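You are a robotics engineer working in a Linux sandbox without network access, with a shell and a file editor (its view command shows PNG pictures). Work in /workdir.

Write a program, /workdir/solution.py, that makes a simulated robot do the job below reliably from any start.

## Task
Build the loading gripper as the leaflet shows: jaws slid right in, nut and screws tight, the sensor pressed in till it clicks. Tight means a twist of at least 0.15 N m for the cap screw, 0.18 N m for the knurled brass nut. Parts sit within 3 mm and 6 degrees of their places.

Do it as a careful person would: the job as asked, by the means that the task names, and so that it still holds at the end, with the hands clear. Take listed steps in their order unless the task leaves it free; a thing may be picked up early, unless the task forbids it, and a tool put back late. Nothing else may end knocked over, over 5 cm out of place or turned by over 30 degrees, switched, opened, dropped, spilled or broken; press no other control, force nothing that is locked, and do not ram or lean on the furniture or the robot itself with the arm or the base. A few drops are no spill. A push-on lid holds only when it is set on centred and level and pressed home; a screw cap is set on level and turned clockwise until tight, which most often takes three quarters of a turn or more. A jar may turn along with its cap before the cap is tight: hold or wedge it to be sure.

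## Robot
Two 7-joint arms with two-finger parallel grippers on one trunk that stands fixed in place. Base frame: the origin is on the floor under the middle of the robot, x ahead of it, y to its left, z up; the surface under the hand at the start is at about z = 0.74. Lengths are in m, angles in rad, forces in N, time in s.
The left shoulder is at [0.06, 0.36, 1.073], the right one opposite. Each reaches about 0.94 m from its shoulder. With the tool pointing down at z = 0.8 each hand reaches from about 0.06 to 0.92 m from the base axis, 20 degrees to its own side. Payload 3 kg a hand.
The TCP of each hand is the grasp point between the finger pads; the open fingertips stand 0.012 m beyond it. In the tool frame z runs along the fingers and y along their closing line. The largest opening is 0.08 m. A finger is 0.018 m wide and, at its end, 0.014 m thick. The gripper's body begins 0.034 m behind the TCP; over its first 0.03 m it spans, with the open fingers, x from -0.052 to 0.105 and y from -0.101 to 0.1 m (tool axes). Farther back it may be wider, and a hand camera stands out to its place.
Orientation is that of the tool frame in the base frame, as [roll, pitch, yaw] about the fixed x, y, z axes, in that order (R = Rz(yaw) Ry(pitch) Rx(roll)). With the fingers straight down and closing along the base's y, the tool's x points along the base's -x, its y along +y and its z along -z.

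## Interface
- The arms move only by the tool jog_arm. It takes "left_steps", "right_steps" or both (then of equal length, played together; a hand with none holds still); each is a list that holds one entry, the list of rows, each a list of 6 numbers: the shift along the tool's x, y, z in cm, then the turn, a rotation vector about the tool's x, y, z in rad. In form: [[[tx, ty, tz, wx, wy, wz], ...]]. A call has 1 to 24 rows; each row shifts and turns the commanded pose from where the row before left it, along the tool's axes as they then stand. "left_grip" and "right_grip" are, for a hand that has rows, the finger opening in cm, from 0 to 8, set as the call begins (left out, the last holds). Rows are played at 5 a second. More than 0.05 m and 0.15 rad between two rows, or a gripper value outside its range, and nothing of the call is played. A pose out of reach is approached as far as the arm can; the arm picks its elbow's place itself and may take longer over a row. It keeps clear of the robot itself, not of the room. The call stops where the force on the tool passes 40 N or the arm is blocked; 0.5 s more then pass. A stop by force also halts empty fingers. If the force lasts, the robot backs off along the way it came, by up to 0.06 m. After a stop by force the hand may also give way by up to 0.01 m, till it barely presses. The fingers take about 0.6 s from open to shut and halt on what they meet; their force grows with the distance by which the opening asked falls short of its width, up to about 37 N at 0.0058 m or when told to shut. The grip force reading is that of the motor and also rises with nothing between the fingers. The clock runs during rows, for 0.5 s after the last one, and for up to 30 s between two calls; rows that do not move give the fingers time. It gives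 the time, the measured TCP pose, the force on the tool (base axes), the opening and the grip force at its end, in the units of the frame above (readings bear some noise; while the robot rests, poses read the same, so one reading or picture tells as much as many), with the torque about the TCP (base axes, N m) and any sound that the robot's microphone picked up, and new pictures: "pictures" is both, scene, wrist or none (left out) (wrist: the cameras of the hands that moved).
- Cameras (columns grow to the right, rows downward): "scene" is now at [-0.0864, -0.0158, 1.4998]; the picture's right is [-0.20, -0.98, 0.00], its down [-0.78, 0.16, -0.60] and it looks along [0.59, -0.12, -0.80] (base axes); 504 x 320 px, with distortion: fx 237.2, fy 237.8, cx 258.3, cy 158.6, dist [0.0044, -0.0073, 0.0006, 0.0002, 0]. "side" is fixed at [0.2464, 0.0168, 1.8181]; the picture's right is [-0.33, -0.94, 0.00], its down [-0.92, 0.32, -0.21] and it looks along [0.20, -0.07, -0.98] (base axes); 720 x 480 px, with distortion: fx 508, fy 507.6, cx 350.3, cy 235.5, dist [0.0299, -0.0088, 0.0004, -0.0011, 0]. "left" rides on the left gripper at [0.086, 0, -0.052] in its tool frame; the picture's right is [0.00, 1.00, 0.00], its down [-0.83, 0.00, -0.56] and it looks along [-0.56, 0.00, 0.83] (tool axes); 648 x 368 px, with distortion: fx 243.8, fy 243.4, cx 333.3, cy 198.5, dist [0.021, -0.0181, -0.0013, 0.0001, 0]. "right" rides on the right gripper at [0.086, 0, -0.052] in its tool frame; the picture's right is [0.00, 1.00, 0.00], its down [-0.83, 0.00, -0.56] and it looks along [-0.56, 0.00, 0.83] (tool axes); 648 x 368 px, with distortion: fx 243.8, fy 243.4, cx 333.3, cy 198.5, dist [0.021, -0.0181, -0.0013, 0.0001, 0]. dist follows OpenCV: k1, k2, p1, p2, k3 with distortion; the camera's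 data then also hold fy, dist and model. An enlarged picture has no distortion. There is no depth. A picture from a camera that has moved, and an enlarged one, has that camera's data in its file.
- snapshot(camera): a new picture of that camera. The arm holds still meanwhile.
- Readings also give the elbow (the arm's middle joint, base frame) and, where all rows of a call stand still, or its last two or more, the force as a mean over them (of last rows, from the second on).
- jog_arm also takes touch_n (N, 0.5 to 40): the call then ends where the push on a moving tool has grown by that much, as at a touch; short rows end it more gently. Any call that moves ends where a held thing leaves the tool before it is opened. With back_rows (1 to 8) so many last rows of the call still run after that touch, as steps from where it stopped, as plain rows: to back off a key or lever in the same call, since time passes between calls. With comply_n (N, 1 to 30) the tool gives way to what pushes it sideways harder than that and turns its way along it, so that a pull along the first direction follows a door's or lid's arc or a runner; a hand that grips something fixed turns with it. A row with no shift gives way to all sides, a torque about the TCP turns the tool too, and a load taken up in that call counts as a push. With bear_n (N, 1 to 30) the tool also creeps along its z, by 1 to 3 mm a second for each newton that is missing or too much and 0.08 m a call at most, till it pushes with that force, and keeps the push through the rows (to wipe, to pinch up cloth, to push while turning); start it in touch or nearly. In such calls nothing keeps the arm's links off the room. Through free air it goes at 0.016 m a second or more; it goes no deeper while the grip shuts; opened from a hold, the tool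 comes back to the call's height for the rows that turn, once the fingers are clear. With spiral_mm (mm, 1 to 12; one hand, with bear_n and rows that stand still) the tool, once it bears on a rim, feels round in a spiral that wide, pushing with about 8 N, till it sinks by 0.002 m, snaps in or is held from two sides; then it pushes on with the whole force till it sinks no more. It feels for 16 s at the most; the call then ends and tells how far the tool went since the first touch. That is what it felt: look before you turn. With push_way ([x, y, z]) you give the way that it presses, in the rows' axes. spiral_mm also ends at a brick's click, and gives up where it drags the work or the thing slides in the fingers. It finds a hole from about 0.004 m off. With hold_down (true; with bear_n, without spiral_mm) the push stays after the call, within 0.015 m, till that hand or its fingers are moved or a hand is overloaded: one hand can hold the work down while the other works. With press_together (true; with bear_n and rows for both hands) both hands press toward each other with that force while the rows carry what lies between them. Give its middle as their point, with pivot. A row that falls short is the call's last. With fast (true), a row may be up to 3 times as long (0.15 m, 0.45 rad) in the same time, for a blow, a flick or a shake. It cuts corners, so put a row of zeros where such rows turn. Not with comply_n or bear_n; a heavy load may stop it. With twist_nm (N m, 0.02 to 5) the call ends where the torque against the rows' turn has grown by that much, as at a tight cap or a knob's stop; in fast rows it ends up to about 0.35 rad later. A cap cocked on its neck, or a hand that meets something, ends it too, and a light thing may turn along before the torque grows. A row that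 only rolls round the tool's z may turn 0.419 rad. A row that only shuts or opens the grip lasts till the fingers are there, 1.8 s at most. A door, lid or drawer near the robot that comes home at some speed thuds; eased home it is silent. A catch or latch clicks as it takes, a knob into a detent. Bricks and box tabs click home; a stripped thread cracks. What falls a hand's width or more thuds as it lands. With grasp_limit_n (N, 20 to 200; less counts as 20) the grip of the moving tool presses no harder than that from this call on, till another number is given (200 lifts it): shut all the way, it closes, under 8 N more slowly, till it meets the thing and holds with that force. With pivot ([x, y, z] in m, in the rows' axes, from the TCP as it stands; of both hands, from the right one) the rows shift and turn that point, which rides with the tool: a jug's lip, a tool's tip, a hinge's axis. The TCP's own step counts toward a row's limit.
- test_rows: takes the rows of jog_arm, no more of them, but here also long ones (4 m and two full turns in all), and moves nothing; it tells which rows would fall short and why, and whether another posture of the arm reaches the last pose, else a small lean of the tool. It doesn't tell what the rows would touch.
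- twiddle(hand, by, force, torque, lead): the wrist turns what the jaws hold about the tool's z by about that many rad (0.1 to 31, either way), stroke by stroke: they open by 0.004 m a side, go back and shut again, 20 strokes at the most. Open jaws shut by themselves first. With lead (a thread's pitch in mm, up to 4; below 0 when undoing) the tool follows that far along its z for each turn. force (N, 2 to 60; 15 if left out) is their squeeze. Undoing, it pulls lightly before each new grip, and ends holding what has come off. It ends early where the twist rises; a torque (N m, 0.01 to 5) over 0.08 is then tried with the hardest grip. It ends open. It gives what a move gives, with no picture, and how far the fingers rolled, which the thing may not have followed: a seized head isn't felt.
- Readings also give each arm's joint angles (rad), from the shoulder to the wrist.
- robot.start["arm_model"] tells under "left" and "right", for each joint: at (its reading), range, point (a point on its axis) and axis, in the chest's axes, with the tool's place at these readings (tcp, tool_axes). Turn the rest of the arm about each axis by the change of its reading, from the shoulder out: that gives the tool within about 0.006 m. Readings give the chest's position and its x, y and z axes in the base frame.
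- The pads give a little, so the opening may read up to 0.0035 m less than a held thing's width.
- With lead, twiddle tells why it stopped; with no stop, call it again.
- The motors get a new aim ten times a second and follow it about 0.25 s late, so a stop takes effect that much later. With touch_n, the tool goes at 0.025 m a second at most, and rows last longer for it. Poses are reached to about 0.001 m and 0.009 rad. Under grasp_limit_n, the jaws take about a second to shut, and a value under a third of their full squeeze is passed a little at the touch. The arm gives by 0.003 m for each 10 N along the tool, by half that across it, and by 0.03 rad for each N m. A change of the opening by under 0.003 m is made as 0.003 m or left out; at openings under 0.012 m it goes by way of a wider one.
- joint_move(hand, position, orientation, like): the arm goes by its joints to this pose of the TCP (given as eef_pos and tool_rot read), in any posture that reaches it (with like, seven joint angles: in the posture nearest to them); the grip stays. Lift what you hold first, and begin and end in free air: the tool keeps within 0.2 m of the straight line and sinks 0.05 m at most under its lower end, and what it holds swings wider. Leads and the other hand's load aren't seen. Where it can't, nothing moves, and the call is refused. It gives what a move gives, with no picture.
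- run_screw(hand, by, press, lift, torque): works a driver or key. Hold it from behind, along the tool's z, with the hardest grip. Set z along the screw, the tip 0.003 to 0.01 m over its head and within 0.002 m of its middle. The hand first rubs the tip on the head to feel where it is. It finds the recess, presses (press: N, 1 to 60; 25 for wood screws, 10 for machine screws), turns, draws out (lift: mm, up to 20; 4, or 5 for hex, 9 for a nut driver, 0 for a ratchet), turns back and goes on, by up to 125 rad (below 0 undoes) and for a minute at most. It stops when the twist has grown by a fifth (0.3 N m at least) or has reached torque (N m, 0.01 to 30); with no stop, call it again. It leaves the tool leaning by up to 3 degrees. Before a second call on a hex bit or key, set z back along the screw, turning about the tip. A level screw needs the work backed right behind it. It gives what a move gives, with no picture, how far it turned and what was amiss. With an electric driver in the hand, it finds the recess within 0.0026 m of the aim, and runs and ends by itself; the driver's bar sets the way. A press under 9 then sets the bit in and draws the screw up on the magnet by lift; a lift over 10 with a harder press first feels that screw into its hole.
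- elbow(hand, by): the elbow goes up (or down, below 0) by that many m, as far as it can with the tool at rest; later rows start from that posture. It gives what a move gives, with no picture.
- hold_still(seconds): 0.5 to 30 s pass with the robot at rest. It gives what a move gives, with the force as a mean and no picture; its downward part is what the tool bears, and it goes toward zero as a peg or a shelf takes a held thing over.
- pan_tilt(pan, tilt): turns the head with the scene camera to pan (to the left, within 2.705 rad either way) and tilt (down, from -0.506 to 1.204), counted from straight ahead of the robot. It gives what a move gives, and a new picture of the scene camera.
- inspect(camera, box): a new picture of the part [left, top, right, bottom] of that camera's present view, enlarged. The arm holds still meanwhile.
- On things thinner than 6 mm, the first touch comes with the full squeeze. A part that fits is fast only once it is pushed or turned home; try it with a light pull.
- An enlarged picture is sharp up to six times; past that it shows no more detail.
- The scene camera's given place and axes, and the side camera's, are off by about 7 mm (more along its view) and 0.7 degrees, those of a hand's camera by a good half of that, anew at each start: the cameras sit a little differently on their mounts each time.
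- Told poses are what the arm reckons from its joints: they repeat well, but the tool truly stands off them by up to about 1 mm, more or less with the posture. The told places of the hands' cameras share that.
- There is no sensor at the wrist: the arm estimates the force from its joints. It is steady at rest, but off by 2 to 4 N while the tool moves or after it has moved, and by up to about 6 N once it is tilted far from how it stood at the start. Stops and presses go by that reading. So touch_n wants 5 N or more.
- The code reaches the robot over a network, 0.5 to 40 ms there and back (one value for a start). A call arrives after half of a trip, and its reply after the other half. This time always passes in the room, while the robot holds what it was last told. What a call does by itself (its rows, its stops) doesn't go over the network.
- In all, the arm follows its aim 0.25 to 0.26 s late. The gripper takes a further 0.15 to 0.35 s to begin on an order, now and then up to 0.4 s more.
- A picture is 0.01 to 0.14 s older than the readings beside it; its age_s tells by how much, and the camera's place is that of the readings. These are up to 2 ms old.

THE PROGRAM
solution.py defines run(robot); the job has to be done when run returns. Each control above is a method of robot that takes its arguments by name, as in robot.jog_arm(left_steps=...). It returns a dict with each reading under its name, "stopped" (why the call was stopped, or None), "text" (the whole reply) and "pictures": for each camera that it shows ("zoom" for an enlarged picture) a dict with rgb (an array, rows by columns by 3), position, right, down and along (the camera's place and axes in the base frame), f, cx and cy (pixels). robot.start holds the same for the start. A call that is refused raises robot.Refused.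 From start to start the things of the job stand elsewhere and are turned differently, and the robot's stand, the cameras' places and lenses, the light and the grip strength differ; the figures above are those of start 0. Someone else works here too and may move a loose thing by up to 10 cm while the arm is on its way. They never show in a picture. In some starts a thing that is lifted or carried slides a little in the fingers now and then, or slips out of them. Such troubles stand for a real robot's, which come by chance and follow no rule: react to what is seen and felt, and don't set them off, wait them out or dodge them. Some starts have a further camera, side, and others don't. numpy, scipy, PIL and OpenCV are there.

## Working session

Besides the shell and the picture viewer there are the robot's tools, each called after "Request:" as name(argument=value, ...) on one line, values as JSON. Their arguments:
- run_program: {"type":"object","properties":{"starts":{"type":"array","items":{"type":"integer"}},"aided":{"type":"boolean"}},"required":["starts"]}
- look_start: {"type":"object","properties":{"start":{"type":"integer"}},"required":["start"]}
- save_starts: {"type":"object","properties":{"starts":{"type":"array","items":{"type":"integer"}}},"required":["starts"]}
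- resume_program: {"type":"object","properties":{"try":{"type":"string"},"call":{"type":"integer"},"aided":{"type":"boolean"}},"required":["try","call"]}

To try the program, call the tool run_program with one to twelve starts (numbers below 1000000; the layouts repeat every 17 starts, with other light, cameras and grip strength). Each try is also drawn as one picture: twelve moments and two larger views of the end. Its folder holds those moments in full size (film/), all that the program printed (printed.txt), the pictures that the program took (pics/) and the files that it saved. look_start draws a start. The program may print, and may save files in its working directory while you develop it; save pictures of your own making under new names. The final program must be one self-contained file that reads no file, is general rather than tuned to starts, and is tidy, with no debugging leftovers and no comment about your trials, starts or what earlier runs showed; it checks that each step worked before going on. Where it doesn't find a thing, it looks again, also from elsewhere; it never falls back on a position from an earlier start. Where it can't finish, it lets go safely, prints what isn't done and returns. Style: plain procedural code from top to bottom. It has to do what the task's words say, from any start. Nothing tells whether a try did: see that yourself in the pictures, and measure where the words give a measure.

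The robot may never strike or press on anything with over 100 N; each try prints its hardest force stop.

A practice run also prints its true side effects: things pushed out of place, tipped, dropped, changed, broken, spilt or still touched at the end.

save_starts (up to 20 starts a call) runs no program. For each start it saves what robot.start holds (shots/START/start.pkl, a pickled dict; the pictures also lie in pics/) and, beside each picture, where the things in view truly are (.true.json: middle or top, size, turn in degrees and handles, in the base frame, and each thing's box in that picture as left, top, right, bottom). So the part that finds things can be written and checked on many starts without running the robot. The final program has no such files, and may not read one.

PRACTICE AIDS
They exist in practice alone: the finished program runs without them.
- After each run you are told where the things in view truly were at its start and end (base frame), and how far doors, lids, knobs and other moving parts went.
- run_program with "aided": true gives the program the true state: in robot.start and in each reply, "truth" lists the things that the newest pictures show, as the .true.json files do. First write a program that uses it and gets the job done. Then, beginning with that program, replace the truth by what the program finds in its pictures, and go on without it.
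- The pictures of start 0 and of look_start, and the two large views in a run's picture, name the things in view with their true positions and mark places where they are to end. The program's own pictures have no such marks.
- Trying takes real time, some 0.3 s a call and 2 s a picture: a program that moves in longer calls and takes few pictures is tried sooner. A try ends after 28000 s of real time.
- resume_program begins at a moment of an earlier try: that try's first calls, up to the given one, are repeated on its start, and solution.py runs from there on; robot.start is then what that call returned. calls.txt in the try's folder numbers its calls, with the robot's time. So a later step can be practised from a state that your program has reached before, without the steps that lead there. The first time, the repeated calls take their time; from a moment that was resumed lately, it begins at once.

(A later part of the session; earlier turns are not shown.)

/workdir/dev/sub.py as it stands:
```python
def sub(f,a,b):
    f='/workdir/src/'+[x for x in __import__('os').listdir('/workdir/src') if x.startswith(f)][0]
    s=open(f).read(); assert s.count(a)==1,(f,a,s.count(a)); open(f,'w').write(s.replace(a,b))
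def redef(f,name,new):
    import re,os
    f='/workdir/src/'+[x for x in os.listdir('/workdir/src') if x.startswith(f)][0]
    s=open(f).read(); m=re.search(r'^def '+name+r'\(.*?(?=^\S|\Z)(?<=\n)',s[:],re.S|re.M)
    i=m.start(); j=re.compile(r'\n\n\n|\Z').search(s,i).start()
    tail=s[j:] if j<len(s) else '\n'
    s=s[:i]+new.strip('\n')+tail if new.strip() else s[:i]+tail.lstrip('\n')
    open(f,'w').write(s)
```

```bash
cd /workdir; python3 dev/clean.py solution.py; cp solution.py old/clean_050.py; grep -n "note(\|show(\|keep(\|say(\|checkpoint(\|traceback\|pickle\|open(" solution.py; grep -n "#" solution.py | grep -v "^[0-9]*:# ---" | cut -c1-200
```

```text
unused run
2407 lines; longest 155
86:# A shape holds sample points on its sharp edges, rows for the outlines of its round faces,
87:# convex solids with their colours, and a filling of points inside them.
485:# Hue (degrees) and strength of each colour, counted from the table's wood, and its lightness.
491:# For each kind of thing: how many there are, the colour that gives it away, and the turn that leaves it the same.
496:# The faces on which each kind can lie, as directions in its own axes; the usual one comes first.
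528:            view['masks'][metal] |= view['rgb'][..., 1] > 245  # glare
704:    # A face with few edges fits almost anything, so of the likely poses the one that explains the most wins.
892:    low[3] = 0.62  # short of the stretched elbow
986:        call('hold_still', seconds=0.5)  # pictures are older than the readings, so the arm has to have settled
1014:# The room is a relief in cells of 1 mm, widened by each of the margins; the hand is a cloud of points.
1145:# The bigger and plainer kinds are sought first.
1147:# Turn and lean (degrees) of the hand, and how far it stands before and over the body.
1246:    for find in finds:  # a closer look has not borne out earlier finds at these places
1351:# Ways to hold each kind: a point on it (mm), the closing line, the width there (mm), the angles (degrees) about that line
1352:# at which the hand may come (above 0: camera uppermost), the places on the pads (x, z in mm) for that point, and a cost.
1369:PLAY = 5 * MM  # between each open finger and the thing
1412:    wedge = abs(sum(x[side].mean() for side in touched))  # it would be squeezed out
1413:    shallow = max(z[side].min() for side in touched)  # a finger would ride over it
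1414:    askew = high - low - np.ptp(y[between][np.argsort(np.abs(x[between] - x[between].mean()))[:between.sum() // 3]])  # it would spin
1455:    if len(poses) > 300:  # in portions, to spare memory
1476:    if 'entry' in place:  # the camera has to see where the thing is to go
1727:    swung = thing['kind'] == 'key' and np.all(seen_edges(view, shape, seen)[0][:, 2] > 15 * MM)  # its tip is behind its handle
1999:        except (Trouble, LookupError, ValueError) as trouble:  # the last two: a thing or a fit that a step counts on is missing
2051:# Each step does only what is still to be done, so it can be begun again after a trouble.
2052:# Heights are in mm over the floor of the slots, or over the foot of the part that takes the next.
2056:STAR_LEAD = 2 * DEG  # the nut drags the star round a little as it gets tight
2057:STROKES = ((240, 0), (120, 3), (60, 6))  # turns (degrees) after which the key fits its socket again, and their costs
2058:NUT_TWIST, SCREW_TWIST = 0.25, 0.38  # well over what counts as tight, since the arm only estimates the twist
```

Request:
run_program(starts=[45,46,47,48,49,50,51,52,53,54,55,56])

```text
start 45: the program ran to its end; ended at 1536 s after 886 calls; force stops 0; side effects: none; picture: runs/050_start45/film.png
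truly, at the start (base frame, m): base jaw middle [0.394, 0.006, 0.757], turned -101.0 degrees; gripper finger middle [0.55, 0.095, 0.765], turned 25.0 degrees; base jaw middle [0.409, 0.292, 0.757], turned -89.0 degrees; gripper finger middle [0.347, 0.267, 0.765], turned -56.0 degrees; base jaw middle [0.405, 0.207, 0.757], turned -85.0 degrees; gripper finger middle [0.541, 0.299, 0.765], turned 31.0 degrees; bronze ring middle [0.43, 0.388, 0.752], turned -77.0 degrees; blue buffer middle [0.471, 0.217, 0.747], turned 9.0 degrees; pusher star middle [0.331, 0.136, 0.747], turned 88.0 degrees; cap screw middle [0.55, -0.207, 0.745], turned 154.0 degrees; cap screw middle [0.311, -0.215, 0.745], turned 40.0 degrees; cap screw middle [0.402, -0.254, 0.745], turned 179.0 degrees; knurled brass nut middle [0.358, -0.355, 0.746], turned 75.0 degrees; green sensor middle [0.458, -0.419, 0.749], turned -147.0 degrees; cross-handled hex key middle [0.594, -0.295, 0.798], turned -55.0 degrees; key stand middle [0.594, -0.295, 0.76], turned -55.0 degrees
truly, at the end (base frame, m): base jaw middle [0.531, -0.056, 0.813], turned -61.0 degrees; gripper finger middle [0.532, -0.058, 0.848], turned -61.0 degrees; base jaw middle [0.468, -0.02, 0.813], turned 179.0 degrees; gripper finger middle [0.466, -0.02, 0.848], turned 179.0 degrees; base jaw middle [0.531, 0.016, 0.813], turned 59.0 degrees; gripper finger middle [0.532, 0.018, 0.848], turned 59.0 degrees; bronze ring middle [0.51, -0.02, 0.808], turned -45.0 degrees; blue buffer middle [0.51, -0.02, 0.827], turned 11.0 degrees; pusher star middle [0.505, -0.011, 0.84], turned 30.0 degrees; cap screw middle [0.534, 0.021, 0.828], turned -67.0 degrees; cap screw middle [0.534, -0.061, 0.828], turned -143.0 degrees; cap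 screw middle [0.462, -0.02, 0.828], turned 89.0 degrees; knurled brass nut middle [0.51, -0.02, 0.853], turned 123.0 degrees; green sensor middle [0.459, 0.068, 0.801], turned -169.0 degrees; cross-handled hex key middle [0.594, -0.296, 0.798], turned -55.0 degrees; screw rack middle [0.46, -0.29, 0.754], turned -90.0 degrees
The loading gripper is built.

start 46: the simulator could not run this start; take another

start 47: the simulator could not run this start; take another

start 48: the simulator could not run this start; take another

start 49: the simulator could not run this start; take another

start 50: the program ran to its end; ended at 1546 s after 895 calls; force stops 0; side effects: none; picture: runs/050_start50/film.png
truly, at the start (base frame, m): base jaw middle [0.406, 0.193, 0.757], turned -170.0 degrees; gripper finger middle [0.384, 0.413, 0.765], turned 119.0 degrees; base jaw middle [0.46, 0.289, 0.757], turned 178.0 degrees; gripper finger middle [0.564, 0.314, 0.765], turned -55.0 degrees; base jaw middle [0.48, 0.369, 0.757], turned 82.0 degrees; gripper finger middle [0.709, 0.323, 0.765], turned 16.0 degrees; bronze ring middle [0.482, 0.158, 0.752], turned 74.0 degrees; blue buffer middle [0.468, 0.102, 0.747], turned 62.0 degrees; pusher star middle [0.376, -0.053, 0.747], turned 157.0 degrees; cap screw middle [0.56, -0.159, 0.745], turned -105.0 degrees; cap screw middle [0.477, -0.109, 0.763], turned -79.0 degrees; cap screw middle [0.496, -0.286, 0.745], turned 135.0 degrees; knurled brass nut middle [0.482, -0.391, 0.746], turned 89.0 degrees; green sensor middle [0.647, -0.354, 0.749], turned 154.0 degrees; cross-handled hex key middle [0.639, -0.154, 0.798], turned -114.0 degrees; key stand middle [0.639, -0.154, 0.76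], turned -114.0 degrees
truly, at the end (base frame, m): base jaw middle [0.581, -0.006, 0.813], turned -61.0 degrees; gripper finger middle [0.582, 0.068, 0.848], turned 59.0 degrees; base jaw middle [0.518, 0.03, 0.813], turned 179.0 degrees; gripper finger middle [0.582, -0.009, 0.848], turned -61.0 degrees; base jaw middle [0.581, 0.066, 0.813], turned 59.0 degrees; gripper finger middle [0.516, 0.03, 0.848], turned 179.0 degrees; bronze ring middle [0.56, 0.03, 0.808], turned 105.0 degrees; blue buffer middle [0.56, 0.03, 0.827], turned -5.0 degrees; pusher star middle [0.555, 0.021, 0.84], turned 150.0 degrees; cap screw middle [0.584, -0.012, 0.828], turned 160.0 degrees; cap screw middle [0.584, 0.071, 0.828], turned 160.0 degrees; cap screw middle [0.512, 0.03, 0.828], turned 106.0 degrees; knurled brass nut middle [0.56, 0.03, 0.853], turned 119.0 degrees; green sensor middle [0.509, 0.118, 0.801], turned -169.0 degrees; plated sleeve middle [0.425, -0.66, 0.769], turned -16.0 degrees; plated sleeve middle [0.497, -0.66, 0.769], turned 95.0 degrees
Trouble: the jaw sticks in its slot.
Trouble: the jaw slipped out of the right hand.
Trouble: the nut slipped out of the right hand.
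Trouble: the finger slipped out of the left hand.
The loading gripper is built.

start 51: the simulator could not run this start; take another

start 52: the simulator could not run this start; take another

start 53: the simulator could not run this start; take another

start 54: the simulator could not run this start; take another

start 55: the program ran to its end; ended at 1593 s after 916 calls; force stops 0; side effects: none; picture: runs/050_start55/film.png
truly, at the start (base frame, m): base jaw middle [0.384, 0.07, 0.757], turned -88.0 degrees; gripper finger middle [0.507, 0.298, 0.765], turned 8.0 degrees; base jaw middle [0.531, 0.108, 0.757], turned 159.0 degrees; gripper finger middle [0.588, 0.275, 0.765], turned 43.0 degrees; base jaw middle [0.444, 0.185, 0.757], turned 35.0 degrees; gripper finger middle [0.647, 0.041, 0.765], turned 8.0 degrees; bronze ring middle [0.339, -0.043, 0.752], turned -17.0 degrees; blue buffer middle [0.447, 0.103, 0.747], turned 119.0 degrees; pusher star middle [0.443, -0.163, 0.747], turned 49.0 degrees; cap screw middle [0.447, -0.256, 0.745], turned -163.0 degrees; cap screw middle [0.407, -0.265, 0.745], turned 176.0 degrees; cap screw middle [0.381, -0.331, 0.745], turned 145.0 degrees; knurled brass nut middle [0.508, -0.484, 0.746], turned -153.0 degrees; green sensor middle [0.591, -0.375, 0.749], turned -63.0 degrees; cross-handled hex key middle [0.605, -0.249, 0.798], turned -67.0 degrees; screw rack middle [0.51, -0.34, 0.754], turned -90.0 degrees
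truly, at the end (base frame, m): base jaw middle [0.581, -0.033, 0.813], turned 59.0 degrees; gripper finger middle [0.516, -0.071, 0.848], turned 176.0 degrees; base jaw middle [0.581, -0.107, 0.813], turned -61.0 degrees; gripper finger middle [0.583, -0.032, 0.848], turned 62.0 degrees; base jaw middle [0.518, -0.07, 0.813], turned 179.0 degrees; gripper finger middle [0.581, -0.109, 0.848], turned -59.0 degrees; bronze ring middle [0.56, -0.07, 0.808], turned 3.0 degrees; blue buffer middle [0.56, -0.07, 0.827], turned 128.0 degrees; pusher star middle [0.57, -0.07, 0.84], turned -91.0 degrees; cap screw middle [0.584, -0.112, 0.828], turned 177.0 degrees; cap screw middle [0.512, -0.07, 0.828], turned 82.0 degrees; cap screw middle [0.584, -0.028, 0.828], turned -72.0 degrees; knurled brass nut middle [0.56, -0.07, 0.853], turned -93.0 degrees; green sensor middle [0.509, 0.018, 0.801], turned -112.0 degrees; screw rack middle [0.51, -0.34, 0.754], turned -90.0 degrees; cross-handled hex key middle [0.603, -0.247, 0.799], turned -68.0 degrees
Trouble: the sensor is not where it was.
The loading gripper is built.

start 56: the simulator could not run this start; take another
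```

```bash
cd /workdir; df -h . /tmp | cat; free -m; ls -d runs/050*; for d in runs/050*; do echo $d $(ls $d | tr '\n' ' ') $(wc -l < $d/calls.txt 2>/dev/null); done; du -sh runs; ps aux --sort=-rss | head -5 | cut -c1-200
```

```text
Filesystem      Size  Used Avail Use% Mounted on
/dev/vda        252G   17G   65G  20% /
/dev/vda        252G   17G   65G  20% /
               total        used        free      shared  buff/cache   available
Mem:            3984         400        2830          13         997        3584
Swap:              0           0           0
runs/050_start45
runs/050_start46
runs/050_start47
runs/050_start48
runs/050_start49
runs/050_start50
runs/050_start51
runs/050_start52
runs/050_start53
runs/050_start54
runs/050_start55
runs/050_start56
runs/050_start45 calls.txt film film.png pics printed.txt solution.py 886
runs/050_start46 pics printed.txt solution.py
runs/050_start47 pics printed.txt solution.py
runs/050_start48 pics printed.txt solution.py
runs/050_start49 pics printed.txt solution.py
runs/050_start50 calls.txt film film.png pics printed.txt solution.py 895
runs/050_start51 pics printed.txt solution.py
runs/050_start52 pics printed.txt solution.py
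runs/050_start53 pics printed.txt solution.py
runs/050_start54 pics printed.txt solution.py
runs/050_start55 calls.txt film film.png pics printed.txt solution.py 916
runs/050_start56 pics printed.txt solution.py
15G	runs
USER       PID %CPU %MEM    VSZ   RSS TTY      STAT START   TIME COMMAND
root         1  0.5  0.3  67532 14888 ?        S<Ll 02:05   4:48 /process_api --firecracker-init --addr 0.0.0.0:2024 --max-ws-buffer-size 32768 --block-local-connections --log-vsock-port 5002 --contro
agent    18405  0.0  0.1   7112  4216 ?        R    16:33   0:00 ps aux --sort=-rss
agent      446  0.0  0.0   6392  3620 ?        Ss   02:05   0:01 bash /dev/fd/3bash: runs/050_start46/calls.txt: No such file or directory
bash: runs/050_start47/calls.txt: No such file or directory
bash: runs/050_start48/calls.txt: No such file or directory
bash: runs/050_start49/calls.txt: No such file or directory
bash: runs/050_start51/calls.txt: No such file or directory
bash: runs/050_start52/calls.txt: No such file or directory
bash: runs/050_start53/calls.txt: No such file or directory
bash: runs/050_start54/calls.txt: No such file or directory
bash: runs/050_start56/calls.txt: No such file or directory
```

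```bash
cd /workdir; for d in runs/050*; do echo "$d pics=$(ls $d/pics | wc -l) last=$(ls -t $d/pics | head -1) sol=$(stat -c %y $d/solution.py | cut -c12-19) lastpic=$(stat -c %y $d/pics/$(ls -t $d/pics | head -1) | cut -c12-19) printed=$(stat -c %y $d/printed.txt | cut -c12-19)"; cat $d/printed.txt | head -20; done; nproc
```

```text
runs/050_start45 pics=512 last=000_left.json sol=15:03:18 lastpic=00:00:00 printed=16:28:22
The loading gripper is built.
runs/050_start46 pics=38 last=000_left.json sol=15:02:46 lastpic=00:00:00 printed=15:02:47
runs/050_start47 pics=38 last=000_left.json sol=15:02:47 lastpic=00:00:00 printed=15:02:47
runs/050_start48 pics=38 last=000_left.json sol=15:02:17 lastpic=00:00:00 printed=15:02:18
runs/050_start49 pics=38 last=000_left.json sol=15:02:15 lastpic=00:00:00 printed=15:02:16
runs/050_start50 pics=502 last=000_left.json sol=15:03:16 lastpic=00:00:00 printed=16:28:55
Trouble: the jaw sticks in its slot.
Trouble: the jaw slipped out of the right hand.
Trouble: the nut slipped out of the right hand.
Trouble: the finger slipped out of the left hand.
The loading gripper is built.
runs/050_start51 pics=38 last=000_left.json sol=15:02:17 lastpic=00:00:00 printed=15:02:18
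runs/050_start52 pics=38 last=000_left.json sol=15:02:48 lastpic=00:00:00 printed=15:02:49
runs/050_start53 pics=38 last=000_left.json sol=15:02:46 lastpic=00:00:00 printed=15:02:46
runs/050_start54 pics=38 last=000_left.json sol=15:02:16 lastpic=00:00:00 printed=15:02:17
runs/050_start55 pics=510 last=000_left.json sol=15:03:19 lastpic=00:00:00 printed=16:31:12
Trouble: the sensor is not where it was.
The loading gripper is built.
runs/050_start56 pics=38 last=000_left.json sol=15:03:16 lastpic=00:00:00 printed=15:03:17
2
```

```bash
cd /workdir; ls -la --time-style=full-iso runs/050_start46 runs/050_start46/pics | cut -c24-; head -60 runs/050_start45/calls.txt | tr '\n' ';'; echo; stat -c '%n %z' runs/050_start*/pics runs/050_start46/pics/* | cut -c1-70 | head -60
```

```text
ent   4096 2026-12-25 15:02:47.177038267 +0000 .
ent   4096 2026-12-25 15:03:19.101039433 +0000 ..
ent   4096 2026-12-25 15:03:59.893040924 +0000 .link
ent   4096 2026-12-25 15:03:59.881697114 +0000 pics
ent      0 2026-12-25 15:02:47.153038266 +0000 printed.txt
ent 119668 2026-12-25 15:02:46.613671901 +0000 solution.py



t   4096 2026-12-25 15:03:59.881697114 +0000 .
t   4096 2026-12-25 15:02:47.177038267 +0000 ..
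t    274 1970-01-01 00:00:00.000000000 +0000 000_left.json
t 360117 1970-01-01 00:00:00.000000000 +0000 000_left.png
t    273 1970-01-01 00:00:00.000000000 +0000 000_right.json
t 326821 1970-01-01 00:00:00.000000000 +0000 000_right.png
t    277 1970-01-01 00:00:00.000000000 +0000 000_scene.json
t 250199 1970-01-01 00:00:00.000000000 +0000 000_scene.png
t    273 1970-01-01 00:00:00.000000000 +0000 000_side.json
t 514318 1970-01-01 00:00:00.000000000 +0000 000_side.png
t    195 1970-01-01 00:00:00.000000000 +0000 004_zoom.json
t 363913 1970-01-01 00:00:00.000000000 +0000 004_zoom.png
t    195 1970-01-01 00:00:00.000000000 +0000 008_zoom.json
t 351725 1970-01-01 00:00:00.000000000 +0000 008_zoom.png
t    197 1970-01-01 00:00:00.000000000 +0000 013_zoom.json
t 302983 1970-01-01 00:00:00.000000000 +0000 013_zoom.png
t    198 1970-01-01 00:00:00.000000000 +0000 016_zoom.json
t 327983 1970-01-01 00:00:00.000000000 +0000 016_zoom.png
t    196 1970-01-01 00:00:00.000000000 +0000 020_zoom.json
t 326359 1970-01-01 00:00:00.000000000 +0000 020_zoom.png
t    199 1970-01-01 00:00:00.000000000 +0000 024_zoom.json
t 303988 1970-01-01 00:00:00.000000000 +0000 024_zoom.png
t    197 1970-01-01 00:00:00.000000000 +0000 028_zoom.json
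t 308845 1970-01-01 00:00:00.000000000 +0000 028_zoom.png
t    198 1970-01-01 00:00:00.000000000 +0000 031_zoom.json
t 307152 1970-01-01 00:00:00.000000000 +0000 031_zoom.png
t    201 1970-01-01 00:00:00.000000000 +0000 035_zoom.json
t 305096 1970-01-01 00:00:00.000000000 +0000 035_zoom.png
t    203 1970-01-01 00:00:00.000000000 +0000 038_zoom.json
t 300164 1970-01-01 00:00:00.000000000 +0000 038_zoom.png
t    198 1970-01-01 00:00:00.000000000 +0000 043_zoom.json
t 354098 1970-01-01 00:00:00.000000000 +0000 043_zoom.png
t    197 1970-01-01 00:00:00.000000000 +0000 047_zoom.json
t 345971 1970-01-01 00:00:00.000000000 +0000 047_zoom.png
t    198 1970-01-01 00:00:00.000000000 +0000 050_zoom.json
t 349574 1970-01-01 00:00:00.000000000 +0000 050_zoom.png
t    201 1970-01-01 00:00:00.000000000 +0000 054_zoom.json
t 351459 1970-01-01 00:00:00.000000000 +0000 054_zoom.png
t    198 1970-01-01 00:00:00.000000000 +0000 057_zoom.json
t 349266 1970-01-01 00:00:00.000000000 +0000 057_zoom.png
1 2.2 s joint_move;2 3.9 s joint_move;3 4.9 s hold_still;4 4.9 s inspect;5 6.7 s joint_move;6 7.7 s hold_still;7 7.7 s inspect;8 9.5 s joint_move;9 11.4 s joint_move;10 12.4 s hold_still;11 12.4 s inspect;12 14.2 s joint_move;13 15.2 s hold_still;14 15.2 s inspect;15 16.8 s joint_move;16 17.8 s hold_still;17 17.8 s inspect;18 24.7 s joint_move;19 25.7 s hold_still;20 25.7 s inspect;21 28.8 s joint_move;22 29.8 s hold_still;23 29.8 s inspect;24 32.0 s joint_move;25 33.0 s hold_still;26 33.0 s inspect;27 36.0 s joint_move;28 37.0 s hold_still;29 37.1 s inspect;30 39.2 s joint_move;31 40.2 s hold_still;32 40.2 s inspect;33 44.8 s joint_move;34 47.8 s joint_move;35 48.8 s hold_still;36 48.8 s inspect;37 52.0 s joint_move;38 53.0 s hold_still;39 53.0 s inspect;40 84.8 s joint_move;41 85.8 s hold_still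;42 85.8 s inspect;43 88.8 s joint_move;44 89.8 s hold_still;45 89.8 s inspect;46 92.1 s joint_move;47 96.6 s hold_still;48 96.8 s inspect;49 100.6 s joint_move;50 101.8 s hold_still;51 102.3 s inspect;52 102.6 s inspect;53 104.5 s jog_arm;54 105.6 s hold_still;55 105.8 s inspect;56 106.8 s jog_arm;57 108.3 s jog_arm;58 110.2 s jog_arm;59 112.0 s jog_arm;60 114.8 s jog_arm;
runs/050_start45/pics 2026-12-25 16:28:22.561225961 +0000
runs/050_start46/pics 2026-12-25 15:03:59.881697114 +0000
runs/050_start47/pics 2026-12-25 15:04:06.409295465 +0000
runs/050_start48/pics 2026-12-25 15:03:33.057450703 +0000
runs/050_start49/pics 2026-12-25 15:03:32.202742984 +0000
runs/050_start50/pics 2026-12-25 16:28:55.381227160 +0000
runs/050_start51/pics 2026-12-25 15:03:33.533366465 +0000
runs/050_start52/pics 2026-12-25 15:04:11.770108536 +0000
runs/050_start53/pics 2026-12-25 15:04:07.030066738 +0000
runs/050_start54/pics 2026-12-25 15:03:32.280222609 +0000
runs/050_start55/pics 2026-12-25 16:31:12.777232182 +0000
runs/050_start56/pics 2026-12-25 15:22:47.629082142 +0000
runs/050_start46/pics/000_left.json 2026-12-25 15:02:47.181944028 +000
runs/050_start46/pics/000_left.png 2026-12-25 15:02:47.181761678 +0000
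runs/050_start46/pics/000_right.json 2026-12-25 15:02:47.181692308 +00
runs/050_start46/pics/000_right.png 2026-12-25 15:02:47.181501378 +000
runs/050_start46/pics/000_scene.json 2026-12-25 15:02:47.181386248 +00
runs/050_start46/pics/000_scene.png 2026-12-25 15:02:47.181002278 +000
runs/050_start46/pics/000_side.json 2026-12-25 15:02:47.182254638 +000
runs/050_start46/pics/000_side.png 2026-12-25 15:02:47.182007788 +0000
runs/050_start46/pics/004_zoom.json 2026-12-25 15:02:52.996447131 +000
runs/050_start46/pics/004_zoom.png 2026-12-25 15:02:52.996173701 +0000
runs/050_start46/pics/008_zoom.json 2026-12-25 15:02:55.826392462 +000
runs/050_start46/pics/008_zoom.png 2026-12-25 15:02:55.826077942 +0000
runs/050_start46/pics/013_zoom.json 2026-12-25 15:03:00.603155668 +000
runs/050_start46/pics/013_zoom.png 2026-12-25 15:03:00.602523088 +0000
runs/050_start46/pics/016_zoom.json 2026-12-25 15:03:03.479269286 +000
runs/050_start46/pics/016_zoom.png 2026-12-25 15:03:03.478668466 +0000
runs/050_start46/pics/020_zoom.json 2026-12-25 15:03:07.566776193 +000
runs/050_start46/pics/020_zoom.png 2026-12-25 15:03:07.566052563 +0000
runs/050_start46/pics/024_zoom.json 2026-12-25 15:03:19.779606295 +000
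runs/050_start46/pics/024_zoom.png 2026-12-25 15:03:19.779056215 +0000
runs/050_start46/pics/028_zoom.json 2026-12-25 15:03:24.654015934 +000
runs/050_start46/pics/028_zoom.png 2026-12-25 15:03:24.653365364 +0000
runs/050_start46/pics/031_zoom.json 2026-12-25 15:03:27.866329723 +000
runs/050_start46/pics/031_zoom.png 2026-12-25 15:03:27.865848093 +0000
runs/050_start46/pics/035_zoom.json 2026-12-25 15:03:32.075243992 +000
runs/050_start46/pics/035_zoom.png 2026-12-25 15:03:32.074601362 +0000
runs/050_start46/pics/038_zoom.json 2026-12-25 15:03:35.246061723 +000
runs/050_start46/pics/038_zoom.png 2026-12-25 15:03:35.245431173 +0000
runs/050_start46/pics/043_zoom.json 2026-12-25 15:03:42.586152175 +000
runs/050_start46/pics/043_zoom.png 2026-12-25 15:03:42.585438425 +0000
runs/050_start46/pics/047_zoom.json 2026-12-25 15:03:47.234056108 +000
runs/050_start46/pics/047_zoom.png 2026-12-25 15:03:47.233452968 +0000
runs/050_start46/pics/050_zoom.json 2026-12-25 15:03:51.662018024 +000
runs/050_start46/pics/050_zoom.png 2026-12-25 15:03:51.661417144 +0000
runs/050_start46/pics/054_zoom.json 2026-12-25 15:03:56.210413453 +000
runs/050_start46/pics/054_zoom.png 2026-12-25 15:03:56.209789583 +0000
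runs/050_start46/pics/057_zoom.json 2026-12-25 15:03:59.882338184 +000
runs/050_start46/pics/057_zoom.png 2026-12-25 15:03:59.881697114 +0000
```

```bash
cd /workdir; for d in runs/049*; do echo "$d sol=$(stat -c %y $d/solution.py | cut -c12-19) survey=$(stat -c %y $d/survey.pkl | cut -c12-19) found=$(stat -c %y $d/finding_the_parts.pkl | cut -c12-19) printed=$(stat -c %y $d/printed.txt | cut -c12-19)"; done; sed -n 480,820p solution.py
```

```text
runs/049_start34 sol=14:06:52 survey=14:09:19 found=14:10:23 printed=14:46:56
runs/049_start36 sol=14:06:48 survey=14:09:10 found=14:11:08 printed=14:48:11
runs/049_start37 sol=14:07:51 survey=14:10:24 found=14:11:19 printed=14:50:09
runs/049_start38 sol=14:06:47 survey=14:09:20 found=14:10:25 printed=14:50:39
runs/049_start39 sol=14:05:55 survey=14:08:12 found=14:10:23 printed=14:48:15
runs/049_start40 sol=14:05:52 survey=14:08:01 found=14:08:58 printed=14:51:49
runs/049_start41 sol=14:07:53 survey=14:10:22 found=14:11:20 printed=14:51:08
runs/049_start42 sol=14:05:54 survey=14:07:56 found=14:08:55 printed=14:55:07
runs/049_start43 sol=14:05:54 survey=14:08:05 found=14:09:06 printed=14:46:47
runs/049_start44 sol=14:06:50 survey=14:09:18 found=14:11:15 printed=14:49:23
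            'camera': squared(camera), 'f': picture['f'], 'centre': np.array([picture['cx'], picture['cy']])}


# ---------------------------------------------------------------- finding things in a picture

# Hue (degrees) and strength of each colour, counted from the table's wood, and its lightness.
COLOURS = {'table': (0, 360, 0, 0.07, -1.0, 9), 'red': (-18, 60, 0.25, 9, -9, 9), 'orange': (-55, -25, 0.38, 9, -9, 9),
           'bronze': (-140, -30, 0.14, 9, -9, 9), 'brass': (-140, -62, 0.12, 9, -9, 9), 'wood': (-55, 30, 0.06, 0.35, -9, 9),
           'green': (165, 205, 0.3, 9, -9, 9), 'blue': (105, 145, 0.62, 9, -9, 9), 'slate': (105, 140, 0.34, 0.62, -9, 9),
           'steel': (100, 140, 0.13, 0.38, -0.9, 9), 'paper': (95, 145, 0.12, 0.36, -0.1, 9), 'black': (0, 360, 0, 0.45, -9, -0.75)}
WARMTHS = np.arange(0.24, 0.8, 0.02)
# For each kind of thing: how many there are, the colour that gives it away, and the turn that leaves it the same.
KINDS = {'chuck': (1, 'slate', 120), 'rack': (1, 'wood', 360), 'stand with key': (1, 'orange', 180), 'key': (0, 'orange', 360),
         'finger': (3, 'red', 360), 'buffer': (1, 'blue', 0), 'sensor': (1, 'green', 0), 'ring': (1, 'bronze', 0),
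         'nut': (1, 'bronze', 0), 'star': (1, 'steel', 120), 'stand': (0, 'steel', 90), 'jaw': (3, 'steel', 360),
         'screw': (3, 'black', 0)}
# The faces on which each kind can lie, as directions in its own axes; the usual one comes first.
FACES = {'chuck': [-Z], 'rack': [-Z], 'stand with key': [-Z], 'stand': [-Z], 'key': [(0, 1, -0.061), Y, Z],
         'finger': [-Z, Y, -Y, -X, (0.7, 0, 0.71)], 'buffer': [-Z, X], 'ring': [-Z, X], 'nut': [-Z, X], 'star': [-Z, Z],
         'jaw': [-Z, (0, 1, 0.18), (0, -1, 0.18), X, (-0.15, 0, 1)],
         'sensor': [(1, 0, 0.077), (1, 0, -0.183), Z], 'screw': [(1, 0, -0.166), Z]}


def resting(kind, face):
    """The thing's pose when it lies on that face with its middle over the origin."""
    face, shape = unit(np.array(face, float)), SHAPES[kind]
    axis = np.cross(face, -Z)
    pose = turn((unit(axis) if axis.any() else X) * np.arccos(-face[2]))
    middle = apply(pose, shape['middle'])
    return shift(-middle[0], -middle[1], -apply(pose, shape['corners'])[:, 2].min()) @ pose


def colour_masks(view):
    """Which pixels have each of the colours, taking the warmest broad tone in the picture for the table's."""
    if 'masks' not in view:
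        logs = np.log(cv2.GaussianBlur(np.float32(view['rgb']), (0, 0), 0.9) + 6)
        tones = np.dstack([logs[..., 0] - logs[..., 1], logs[..., 2] - logs[..., 1], logs[..., 1]])
        bare = tones[~silhouette(view, solids_of(state['things'])) & (tones[..., 2] > 3.8)][::7]
        warmth = bare[:, 0] - bare[:, 1]
        counts = np.array([np.sum(np.abs(warmth - w) < 0.04) for w in WARMTHS])
        broad = (counts > 0.012 * logs[..., 0].size) & (counts >= np.maximum(np.roll(counts, 1), np.roll(counts, -1)))
        if broad.any():
            state['wood'][view['hand']] = np.median(bare[np.abs(warmth - WARMTHS[broad][-1]) < 0.06], 0)
        red, blue, light = np.float32(tones - state['wood'].get(view['hand'], [0.17, -0.26, 4.8])).transpose(2, 0, 1)
        strength, hue = cv2.cartToPolar(red.copy(), blue.copy(), angleInDegrees=True)
        view['masks'] = {name: ((hue - h0) % 360 <= h1 - h0) & (s0 <= strength) & (strength < s1) & (l0 < light) & (light < l1)
                         for name, (h0, h1, s0, s1, l0, l1) in COLOURS.items()}
        for metal in ('bronze', 'brass', 'steel'):
            view['masks'][metal] |= view['rgb'][..., 1] > 245  # glare
    return view['masks']


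def solids_of(things):
    return [(SHAPES[thing['kind']], thing['pose']) for thing in things]


def scale_at(view, point):
    """Pixels to a metre."""
    return view['f'] / np.linalg.norm(view['camera'][:3, 3] - point)


def look_up(image, pixels, outside=0):
    u, v = np.moveaxis(np.rint(pixels).astype(int), -1, 0)
    inside = (u >= 0) & (v >= 0) & (u < image.shape[1]) & (v < image.shape[0])
    return np.where(inside, image[np.where(inside, v, 0), np.where(inside, u, 0)], outside)


def silhouette(view, things, grow=0.0):
    mask = np.zeros(view['rgb'].shape[:2], np.uint8)
    for shape, pose in things:
        for solid in shape['solids']:
            outline = cv2.convexHull(np.int32(np.clip(project(view, apply(pose, solid['points'])), -9000, 9000)))
            cv2.fillConvexPoly(mask, outline, 1)
            cv2.polylines(mask, [outline], True, 1, 1 + int(2 * grow * scale_at(view, pose[:3, 3])))
    return mask > 0


def colour_share(view, shape, pose, also=(), moves=np.zeros((1, 3))):
    """The share of the shape that has its right colours, for each of these shifts."""
    masks, total = colour_masks(view), 0
    for colour, points in shape['filling'].items():
        pixels = project(view, apply(pose, points) + moves[:, None])
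        total = total + np.any([look_up(masks[name], pixels) for name in (colour, *also)], axis=0).sum(1)
    return total / sum(len(points) for points in shape['filling'].values())


def edge_share(view, shape, pose, others=(), slack=0.25 * MM):
    """How well the picture's edges lie on the shape's, from 0 to 1."""
    points, tangents = seen_edges(view, shape, pose, others)
    if len(points) < 12:
        return 0.0
    spread = max(0.9, slack * scale_at(view, pose[:3, 3]))
    offsets, strengths = find_edges(view, pose, points, tangents, 2 * spread + 1)[2:]
    return np.mean((np.minimum(strengths / 3, 1) * np.exp(-0.5 * (offsets / spread) ** 2)).max(1))


def shown_share(view, shape, pose, others=()):
    """The share of the shape that is in the picture and not behind or inside the others."""
    points = apply(pose, np.vstack(list(shape['filling'].values())))
    pixels = project(view, points)
    shown = (pixels > 3).all(1) & (pixels < np.array(view['rgb'].shape[1::-1]) - 4).all(1)
    for other, at in others:
        shown[shown] = ~hidden(apply(inv(at), points[shown]), apply(inv(at), view['camera'][:3, 3]), other, 0.5 * MM)
    return shown.mean()


def likeness(view, shape, pose, others=()):
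    """How well the shape at that pose accounts for the picture, from 0 to 1."""
    masks, shown = colour_masks(view), shown_share(view, shape, pose, others)
    rim = silhouette(view, [(shape, pose)], 4 * MM) & ~silhouette(view, [(shape, pose), *others], 2 * MM)
    spill = np.sum(masks[next(iter(shape['filling']))] & rim) / max(rim.sum(), 1)
    colours = min(1, colour_share(view, shape, pose)[0] / 0.7 / max(shown, 0.5))
    return edge_share(view, shape, pose, others) * np.sqrt(colours) * np.clip(1.15 - spill, 0, 1) * min(1, 0.1 + shown)


def evidence(view, shape, pose, others):
    """By how many patches of the picture the shape's edges are borne out, less those that belie them."""
    points, tangents = seen_edges(view, shape, pose, others)
    if len(points) < 12:
        return 0.0
    size = max(3.0, 1.5 * MM * scale_at(view, pose[:3, 3]))
    pixels, _, offsets, strengths = find_edges(view, pose, points, tangents, size)
    found = (np.minimum(strengths / 3, 1) * np.exp(-0.5 * (3 * offsets / size) ** 2)).max(1)
    patches = np.unique(pixels // size, axis=0, return_inverse=True)[1].ravel()
    return np.sum(np.bincount(patches, found - 0.5) / np.bincount(patches))


def novelty(view, shape, pose, others):
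    """Falls from 1 to 0 as the shape's edges come to lie on those of the other things, such as the rim of a hole."""
    known = np.vstack([project(view, apply(at, seen_edges(view, other, at)[0])) for other, at in others])
    own = project(view, apply(pose, seen_edges(view, shape, pose, others)[0]))
    apart = cKDTree(known).query(own)[0] > 1.2 * MM * scale_at(view, pose[:3, 3])
    return min(1, apart.sum() / max(0.75 * len(own), 1))


def overlap(a, b):
    """The share of thing a that lies inside thing b."""
    points = apply(inv(b['pose']) @ a['pose'], np.vstack(list(SHAPES[a['kind']]['filling'].values())))
    return np.mean(np.any([(points @ solid['planes'][:, :3].T + solid['planes'][:, 3]).max(1) < 1 * MM
                           for solid in SHAPES[b['kind']]['solids']], axis=0))


def middle_of(thing):
    return apply(thing['pose'], SHAPES[thing['kind']]['middle'])


def edge_maps(view, blur):
    """The strength of the picture's edges across each of eight directions, spread by that many pixels."""
    blur = int(round(blur))
    if ('edges', blur) not in view:
        dx, dy = (cv2.Sobel(view['smooth'], cv2.CV_32F, *order) / 8 for order in ((1, 0), (0, 1)))
        xx, xy, yy = (dx * dx).sum(2), (dx * dy).sum(2), (dy * dy).sum(2)
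        strength = np.clip(np.sqrt(xx + yy) / view['noise'] / 6 - 0.2, 0, 1)
        double = np.arctan2(2 * xy, xx - yy)
        maps = [strength * np.maximum(np.cos(double - k * np.pi / 4), 0) ** 2 for k in range(8)]
        view['edges', blur] = np.stack([cv2.blur(cv2.dilate(np.float32(m), np.ones((blur, blur))), (3, 3)) for m in maps])
    return view['edges', blur]


def scan(view, shape, pose, reach, plane=(X, Y), others=(), coloured=True):
    """Slides the shape in a plane, up to reach (m), over the picture's edges. Returns the best score and pose."""
    step = max(1.5 * MM if coloured else 0.7 * MM, reach / 14)
    line = np.arange(-int(reach / step), int(reach / step) + 1) * step
    moves = np.stack(np.meshgrid(line, line), -1).reshape(-1, 2) @ np.array(plane)
    colours = colour_share(view, shape, pose, moves=moves) if coloured else np.zeros(len(moves))
    moves, colours = moves[colours >= 0.5 * colours.max()], colours[colours >= 0.5 * colours.max()]
    points, tangents = seen_edges(view, shape, pose, others, thin=100)
    if len(points) < 12:
        return 0.0, pose
    along = project(view, apply(pose, points + 1e-4 * tangents)) - project(view, apply(pose, points))
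    ways = np.rint(np.arctan2(-along[:, 0], along[:, 1]) * 8 / np.pi).astype(int) % 8
    maps = edge_maps(view, max(step * scale_at(view, apply(pose, shape['middle'])), 2))
    pixels = np.rint(project(view, apply(pose, points) + moves[:, None])).astype(int)
    u, v = np.moveaxis(np.clip(pixels, 0, [maps.shape[2] - 1, maps.shape[1] - 1]), -1, 0)
    scores = maps[ways, v, u].mean(1) + 0.4 * colours
    return scores.max(), shift(*moves[scores.argmax()]) @ pose


def best_of(tried, count):
    """The poses of the best few of these (score, pose) pairs that differ from each other."""
    picked, top = [], max(score for score, _ in tried)
    for score, pose in sorted(tried, key=lambda pair: -pair[0]):
        if len(picked) < count and score >= 0.8 * top and all(np.linalg.norm(gap(pose, p) * [100, 100, 100, 1, 1, 1]) > 0.4 for p in picked):
            picked.append(pose)
    return picked


def unspun(kind, pose, like):
    """The pose of a round thing, turned about its axis to be nearest the other."""
    twist = inv(pose) @ like
    return pose if KINDS.get(kind, (0, 0, 1))[2] else pose @ turn(Z * np.arctan2(twist[1, 0] - twist[0, 1], twist[0, 0] + twist[1, 1]))


def settle(view, shape, pose, others=(), reach=3 * MM, propped=False):
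    """Fits a thing that lies on a level face, or one that rests on its lowest corner and is propped up by another."""
    corners = apply(pose, shape['corners'])
    pivot = corners[corners[:, 2].argmin()] if propped else apply(pose, shape['middle'])
    tipping = [1.5 * MM, 0.15, 0.15] if propped else [0.4 * MM, 0.003, 0.003]
    return fit_pose(view, shape, pose, [8 * MM, 8 * MM, *tipping, 0.3], others, reach, shift(*pivot))[0]


def any_faces(kind):
    """Directions that between them come near whatever side of a thing may point down."""
    period = KINDS[kind][2]
    return [(np.sin(tilt) * np.cos(spin), np.sin(tilt) * np.sin(spin), np.cos(tilt)) for tilt in np.arange(7.5, 180, 15) * DEG
            for spin in (np.arange(0, period, 18 / np.sin(tilt)) * DEG if period else [0])]


def placings(view, kind, pixel, face, floor):
    """Scores and rough poses of the thing lying on that face round that pixel, one for each way that it may be turned."""
    shape, rest = SHAPES[kind], resting(kind, face)
    point = sight(view, pixel, floor + apply(rest, shape['filling'].get(KINDS[kind][1], shape['corners']))[:, 2].mean())
    period = KINDS[kind][2] if abs(rest[2, 2]) > 0.999 else 360
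    return [scan(view, shape, shift(*point[:2], floor) @ turn(Z * yaw * DEG) @ rest, 0.8 * shape['radius'])
            for yaw in np.arange(0, max(period, 1), min(15, 0.4 / shape['radius']))]


def match(view, kind, pixel, faces, others, floor, propped=False):
    """The likeness and pose of the thing that best explains the picture round that pixel, with one of these faces to the floor."""
    shape = SHAPES[kind]
    tried = [placings(view, kind, pixel, face, floor) for face in faces]
    starts = best_of(sum(tried, []), 24) if propped else [pose for ways in tried for pose in best_of(ways, 4)]
    poses = [settle(view, shape, settle(view, shape, pose, others, 4 * MM, propped), others, 2 * MM, propped) for pose in starts]
    scores = [likeness(view, shape, pose, others) for pose in poses]
    # A face with few edges fits almost anything, so of the likely poses the one that explains the most wins.
    return max((pair for pair in zip(scores, poses) if pair[0] >= 0.75 * max(scores)),
               key=lambda pair: evidence(view, shape, pair[1], others))


def spots(view, colour, radius, known):
    """Middles of the patches of that colour that lie on the table and aren't known things, the thickest first."""
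    masks = colour_masks(view)
    ground = masks['table'] | masks['wood']
    scale = scale_at(view, sight(view, np.array(ground.shape[::-1]) / 2, state['table']))
    broad = cv2.distanceTransform(np.uint8(~ground), cv2.DIST_L2, 3) > (radius + 25 * MM) * scale
    clear = cv2.distanceTransform(np.uint8(~broad), cv2.DIST_L2, 3) > (radius + 27 * MM) * scale
    mask = np.uint8(masks[colour] & clear & ~silhouette(view, known, 3 * MM))
    depth = cv2.distanceTransform(cv2.morphologyEx(mask, cv2.MORPH_CLOSE, np.ones((3, 3))), cv2.DIST_L2, 3)
    ring = np.c_[np.cos(np.arange(24) * np.pi / 12), np.sin(np.arange(24) * np.pi / 12)]
    for _ in range(40):
        thickness, pixel = cv2.minMaxLoc(depth)[1::2]
        scale = scale_at(view, sight(view, pixel, state['table']))
        if thickness < max(1.4, 0.07 * radius * scale):
            return
        around = np.concatenate([pixel + ring * (radius + more) * scale for more in (6 * MM, 14 * MM)])
        if look_up(ground, around, 0.4).mean() > 0.3 and not silhouette(view, known, 2 * MM)[pixel[::-1]]:
            yield np.array(pixel, float)
        cv2.circle(depth, pixel, int(max(0.9 * radius * scale, 2 * thickness)), 0, -1)


def search(view, kinds, known, any_face=False, least=0.45):
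    """The things of these kinds that the picture shows, apart from the known ones."""
    found, known = [], list(known)
    for colour in dict.fromkeys(KINDS[kind][1] for kind in KINDS if kind in kinds):
        rivals = [kind for kind in KINDS if kind in kinds + missing() and KINDS[kind][1] == colour]
        for pixel in spots(view, colour, max(SHAPES[kind]['radius'] for kind in rivals), known):
            tries = [(*match(view, kind, pixel, FACES[kind][:None if any_face else 1], known, state['table']), kind) for kind in rivals]
            score, pose, kind = max(tries, key=lambda one: one[0])
            if score > least:
                found.append({'kind': kind, 'pose': pose, 'score': score, 'at': 'table'})
                known.append((SHAPES[kind], pose))
    return found


def rack_seats(kind, rack):
    """The poses of a screw or the sensor standing in the rack."""
    holes, depth = {'screw': (SCREW_HOLES, 17), 'sensor': ((SENSOR_HOLE,), 20)}[kind]
    return [rack @ shift(x * MM, 0, (RACK_TOP - depth) * MM) for x in holes]


def search_rack(view, kind, rack, known):
    """The screws, or the sensor, that stand in the rack."""
    found, shape = [], SHAPES[kind]
    for seat in rack_seats(kind, rack):
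        pose = fit_pose(view, shape, seat, [0.5 * MM] * 3 + [0.01, 0.01, 0.001], known, 1.5 * MM)[0]
        masks, top = colour_masks(view), project(view, apply(pose, shape['corners'][shape['corners'][:, 2] > 0.02]))
        top = (4 * top + top.mean(0)) / 5
        score = edge_share(view, shape, pose, known) * (1 - look_up(masks['wood'] | masks['table'], top, 1).mean()) ** 0.5
        if score > 0.4:
            found.append({'kind': kind, 'pose': pose, 'score': score + 0.15, 'at': 'rack'})
    return found


def search_stand(view, stand, known):
    """The key as it would best fit the picture if it stood in its stand."""
    shape, seat = SHAPES['key'], placed(state['key at first'], apply(stand, Z * KEY_SEAT * MM))
    starts = best_of([scan(view, shape, seat @ turn(Z * yaw * DEG), 5 * MM, others=known) for yaw in range(-90, 90, 5)], 4)
    poses = [fit_pose(view, shape, start, [1 * MM] * 3 + [0.02, 0.02, 0.1], known, 2 * MM)[0] for start in starts]
    score, pose = max(((likeness(view, shape, pose, known), pose) for pose in poses), key=lambda pair: pair[0])
    return {'kind': 'key', 'pose': pose, 'score': score + 0.1, 'at': 'stand'}


def search_holes(view, kind, known):
    if kind == 'key':
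        return [search_stand(view, stand['pose'], known) for stand in things_of('stand')]
    return [find for rack in things_of('rack') if kind in ('screw', 'sensor') for find in search_rack(view, kind, rack['pose'], known)]


def patches(view, kind, near, known):
    """Middles of the thickest patches of the kind's colour round this place, whatever they lie on."""
    colour, radius = KINDS[kind][1], SHAPES[kind]['radius']
    rivals = [({'solids': [solid for solid in shape['solids'] if solid['colour'] == colour]}, pose) for shape, pose in known]
    mask = np.uint8(colour_masks(view)[colour] & ~silhouette(view, rivals, 2 * MM))
    depth = cv2.distanceTransform(cv2.morphologyEx(mask, cv2.MORPH_CLOSE, np.ones((3, 3))), cv2.DIST_L2, 3)
    pixels = np.stack(np.meshgrid(*map(np.arange, mask.shape[::-1])), -1)
    depth[np.linalg.norm(sight(view, pixels, state['table'] + 0.02)[..., :2] - near[:2], axis=2) > 0.08 + radius] = 0
    for _ in range(4):
        thickness, pixel = cv2.minMaxLoc(depth)[1::2]
        if thickness >= 1.4:
            yield np.array(pixel, float)
        cv2.circle(depth, pixel, int(1.2 * radius * scale_at(view, sight(view, pixel, state['table']))), 0, -1)


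def find_holder(views, chuck):
    """The pose of the sensor's socket, which stands on the plate beside the body."""
    def score(pose):
        return sum(edge_share(view, SHAPES[kind], pose, [(SHAPES['chuck'], chuck)], 2.5 * MM)
                   + colour_share(view, SHAPES[kind], pose, ('slate', 'black', 'steel'))[0]
                   for view in views for kind in ('holder', 'plate'))
    foot = shift(*chuck[:2, 3], chuck[2, 3] - CHUCK_FLOOR)
    return max((foot @ turn(Z * yaw * DEG) @ shift(HOLDER_OUT) for yaw in range(0, 360, 2)), key=score)


def find_leaflet(views, chuck):
    """The pose of the leaflet, which stands somewhere behind the body."""
    across = np.linspace(-0.2, 0.2, 9)
    card = np.array([(0.5 * z, y, z) for y in across for z in (0.005, 0.02, 0.1)])
    beside = np.array([(-0.012, y, 0) for y in across] + [(0.5 * z, y, z) for y in (-0.223, 0.223) for z in (0.005, 0.04, 0.08)])
    best = (0, None)
    places = np.stack(np.meshgrid(np.arange(0.09, 0.4, 0.008), np.arange(-0.3, 0.3, 0.012), [0]), -1).reshape(-1, 1, 3)
    places = places + [chuck[0, 3], chuck[1, 3], state['table']]
    for yaw in np.arange(-30, 31, 3) * DEG:
        score = 0
        for view in views:
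            on, off = (project(view, apply(turn(Z * yaw), points) + places) for points in (card, beside))
            masks = colour_masks(view)
            score = score + (look_up(masks['paper'], on).mean(1) - look_up(masks['table'], on).mean(1)
                             + look_up(masks['table'], off).mean(1) - look_up(masks['paper'], off).mean(1)) \
                * np.minimum(1, 3 * look_up(masks['paper'], on).mean(1))
        best = max(best, (score.max(), shift(*places[score.argmax(), 0]) @ turn(Z * yaw)), key=lambda pair: pair[0])
    return best[1]
```

```bash
cd /workdir; cat > /tmp/e.py <<'EOF'
exec(open('dev/sub.py').read())
sub('35',"""    \"\"\"The strength of the picture's edges across each of eight directions, spread by that many pixels.\"\"\"""","""    \"\"\"The strength (0 to 255) of the picture's edges across each of eight directions, spread by that many pixels.\"\"\"""")
sub('35',"""        maps = [strength * np.maximum(np.cos(double - k * np.pi / 4), 0) ** 2 for k in range(8)]
        view['edges', blur] = np.stack([cv2.blur(cv2.dilate(np.float32(m), np.ones((blur, blur))), (3, 3)) for m in maps])
""","""        maps = [np.uint8(255.5 * strength * np.maximum(np.cos(double - k * np.pi / 4), 0) ** 2) for k in range(8)]
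        view['edges', blur] = np.stack([cv2.blur(cv2.dilate(m, np.ones((blur, blur))), (3, 3)) for m in maps])
""")
sub('35',"scores = maps[ways, v, u].mean(1) + 0.4 * colours","scores = maps[ways, v, u].mean(1) / 255 + 0.4 * colours")
EOF
python3 /tmp/e.py; python3 dev/t28.py 049_start40; grep -n "edge_maps" src/*; grep inspect runs/049_start40/calls.txt | head -17 | tr '\n' ';'; ls runs/049_start40/pics | grep zoom.png | head -17 | tr '\n' ' '; echo; grep inspect runs/050_start45/calls.txt | head -17 | tr '\n' ';'
```

```text
imports 89 MB peak 89 MB now 0.4 s
sources 98 MB peak 98 MB now 1.2 s
views 164 MB peak 161 MB now 1.4 s
stock 213 MB peak 213 MB now 20.3 s
stock any 213 MB peak 213 MB now 20.3 s
[[('edges', 2), ('edges', 3)], [('edges', 4), ('edges', 2), ('edges', 3)], [('edges', 4), ('edges', 3), ('edges', 2)], [('edges', 4), ('edges', 2)], [('edges', 4), ('edges', 3), ('edges', 2)]] []
[('buffer', (0.3793, -0.0424, 0.747), 0.798), ('chuck', (0.5599, 0.0296, 0.7994), 0.672), ('finger', (0.5918, -0.0653, 0.7649), 0.863), ('finger', (0.6159, 0.3126, 0.7649), 0.846), ('finger', (0.6611, 0.1468, 0.7648), 0.814), ('holder', (0.5092, 0.1175, 0.7688), 0.0), ('jaw', (0.3429, 0.2601, 0.7569), 0.735), ('jaw', (0.4046, 0.4299, 0.7571), 0.754), ('jaw', (0.6276, 0.2239, 0.7568), 0.785), ('key', (0.6824, -0.19, 0.7987), 0.0), ('leaflet', (0.8354, 0.1215, 0.873), 0.0), ('nut', (0.4103, -0.2469, 0.746), 0.944), ('plate', (0.5581, 0.0327, 0.7485), 0.0), ('rack', (0.5083, -0.2407, 0.7538), 0.922), ('ring', (0.4869, -0.0907, 0.7519), 0.771), ('screw', (0.4565, -0.2146, 0.7456), 0.795), ('screw', (0.5801, -0.1267, 0.7456), 0.851), ('screw', (0.6144, -0.2913, 0.7456), 0.852), ('sensor', (0.7156, -0.2934, 0.7495), 0.799), ('stand', (0.6824, -0.19, 0.7601), 0.826), ('star', (0.4226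, -0.3085, 0.7463), 0.91)]
freed 213 MB peak 188 MB now 20.3 s
rough screw 213 MB peak 190 MB now 20.8 s
rough jaw 213 MB peak 192 MB now 22.6 s
rough finger 213 MB peak 194 MB now 25.0 s
rough sensor 213 MB peak 193 MB now 25.9 s
src/35_find.py:146:def edge_maps(view, blur):
src/35_find.py:171:    maps = edge_maps(view, max(step * scale_at(view, apply(pose, shape['middle'])), 2))
4 4.5 s inspect;7 7.3 s inspect;11 12.7 s inspect;14 16.3 s inspect;17 18.8 s inspect;20 25.9 s inspect;23 30.1 s inspect;26 33.2 s inspect;29 37.3 s inspect;32 40.5 s inspect;36 49.3 s inspect;39 53.5 s inspect;42 56.7 s inspect;45 60.7 s inspect;48 64.0 s inspect;51 98.5 s inspect;52 98.7 s inspect;004_zoom.png 008_zoom.png 013_zoom.png 016_zoom.png 020_zoom.png 024_zoom.png 028_zoom.png 031_zoom.png 035_zoom.png 038_zoom.png 043_zoom.png 047_zoom.png 050_zoom.png 054_zoom.png 057_zoom.png 061_zoom.png 062_zoom.png 
4 4.9 s inspect;7 7.7 s inspect;11 12.4 s inspect;14 15.2 s inspect;17 17.8 s inspect;20 25.7 s inspect;23 29.8 s inspect;26 33.0 s inspect;29 37.1 s inspect;32 40.2 s inspect;36 48.8 s inspect;39 53.0 s inspect;42 85.8 s inspect;45 89.8 s inspect;48 96.8 s inspect;51 102.3 s inspect;52 102.6 s inspect;
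```

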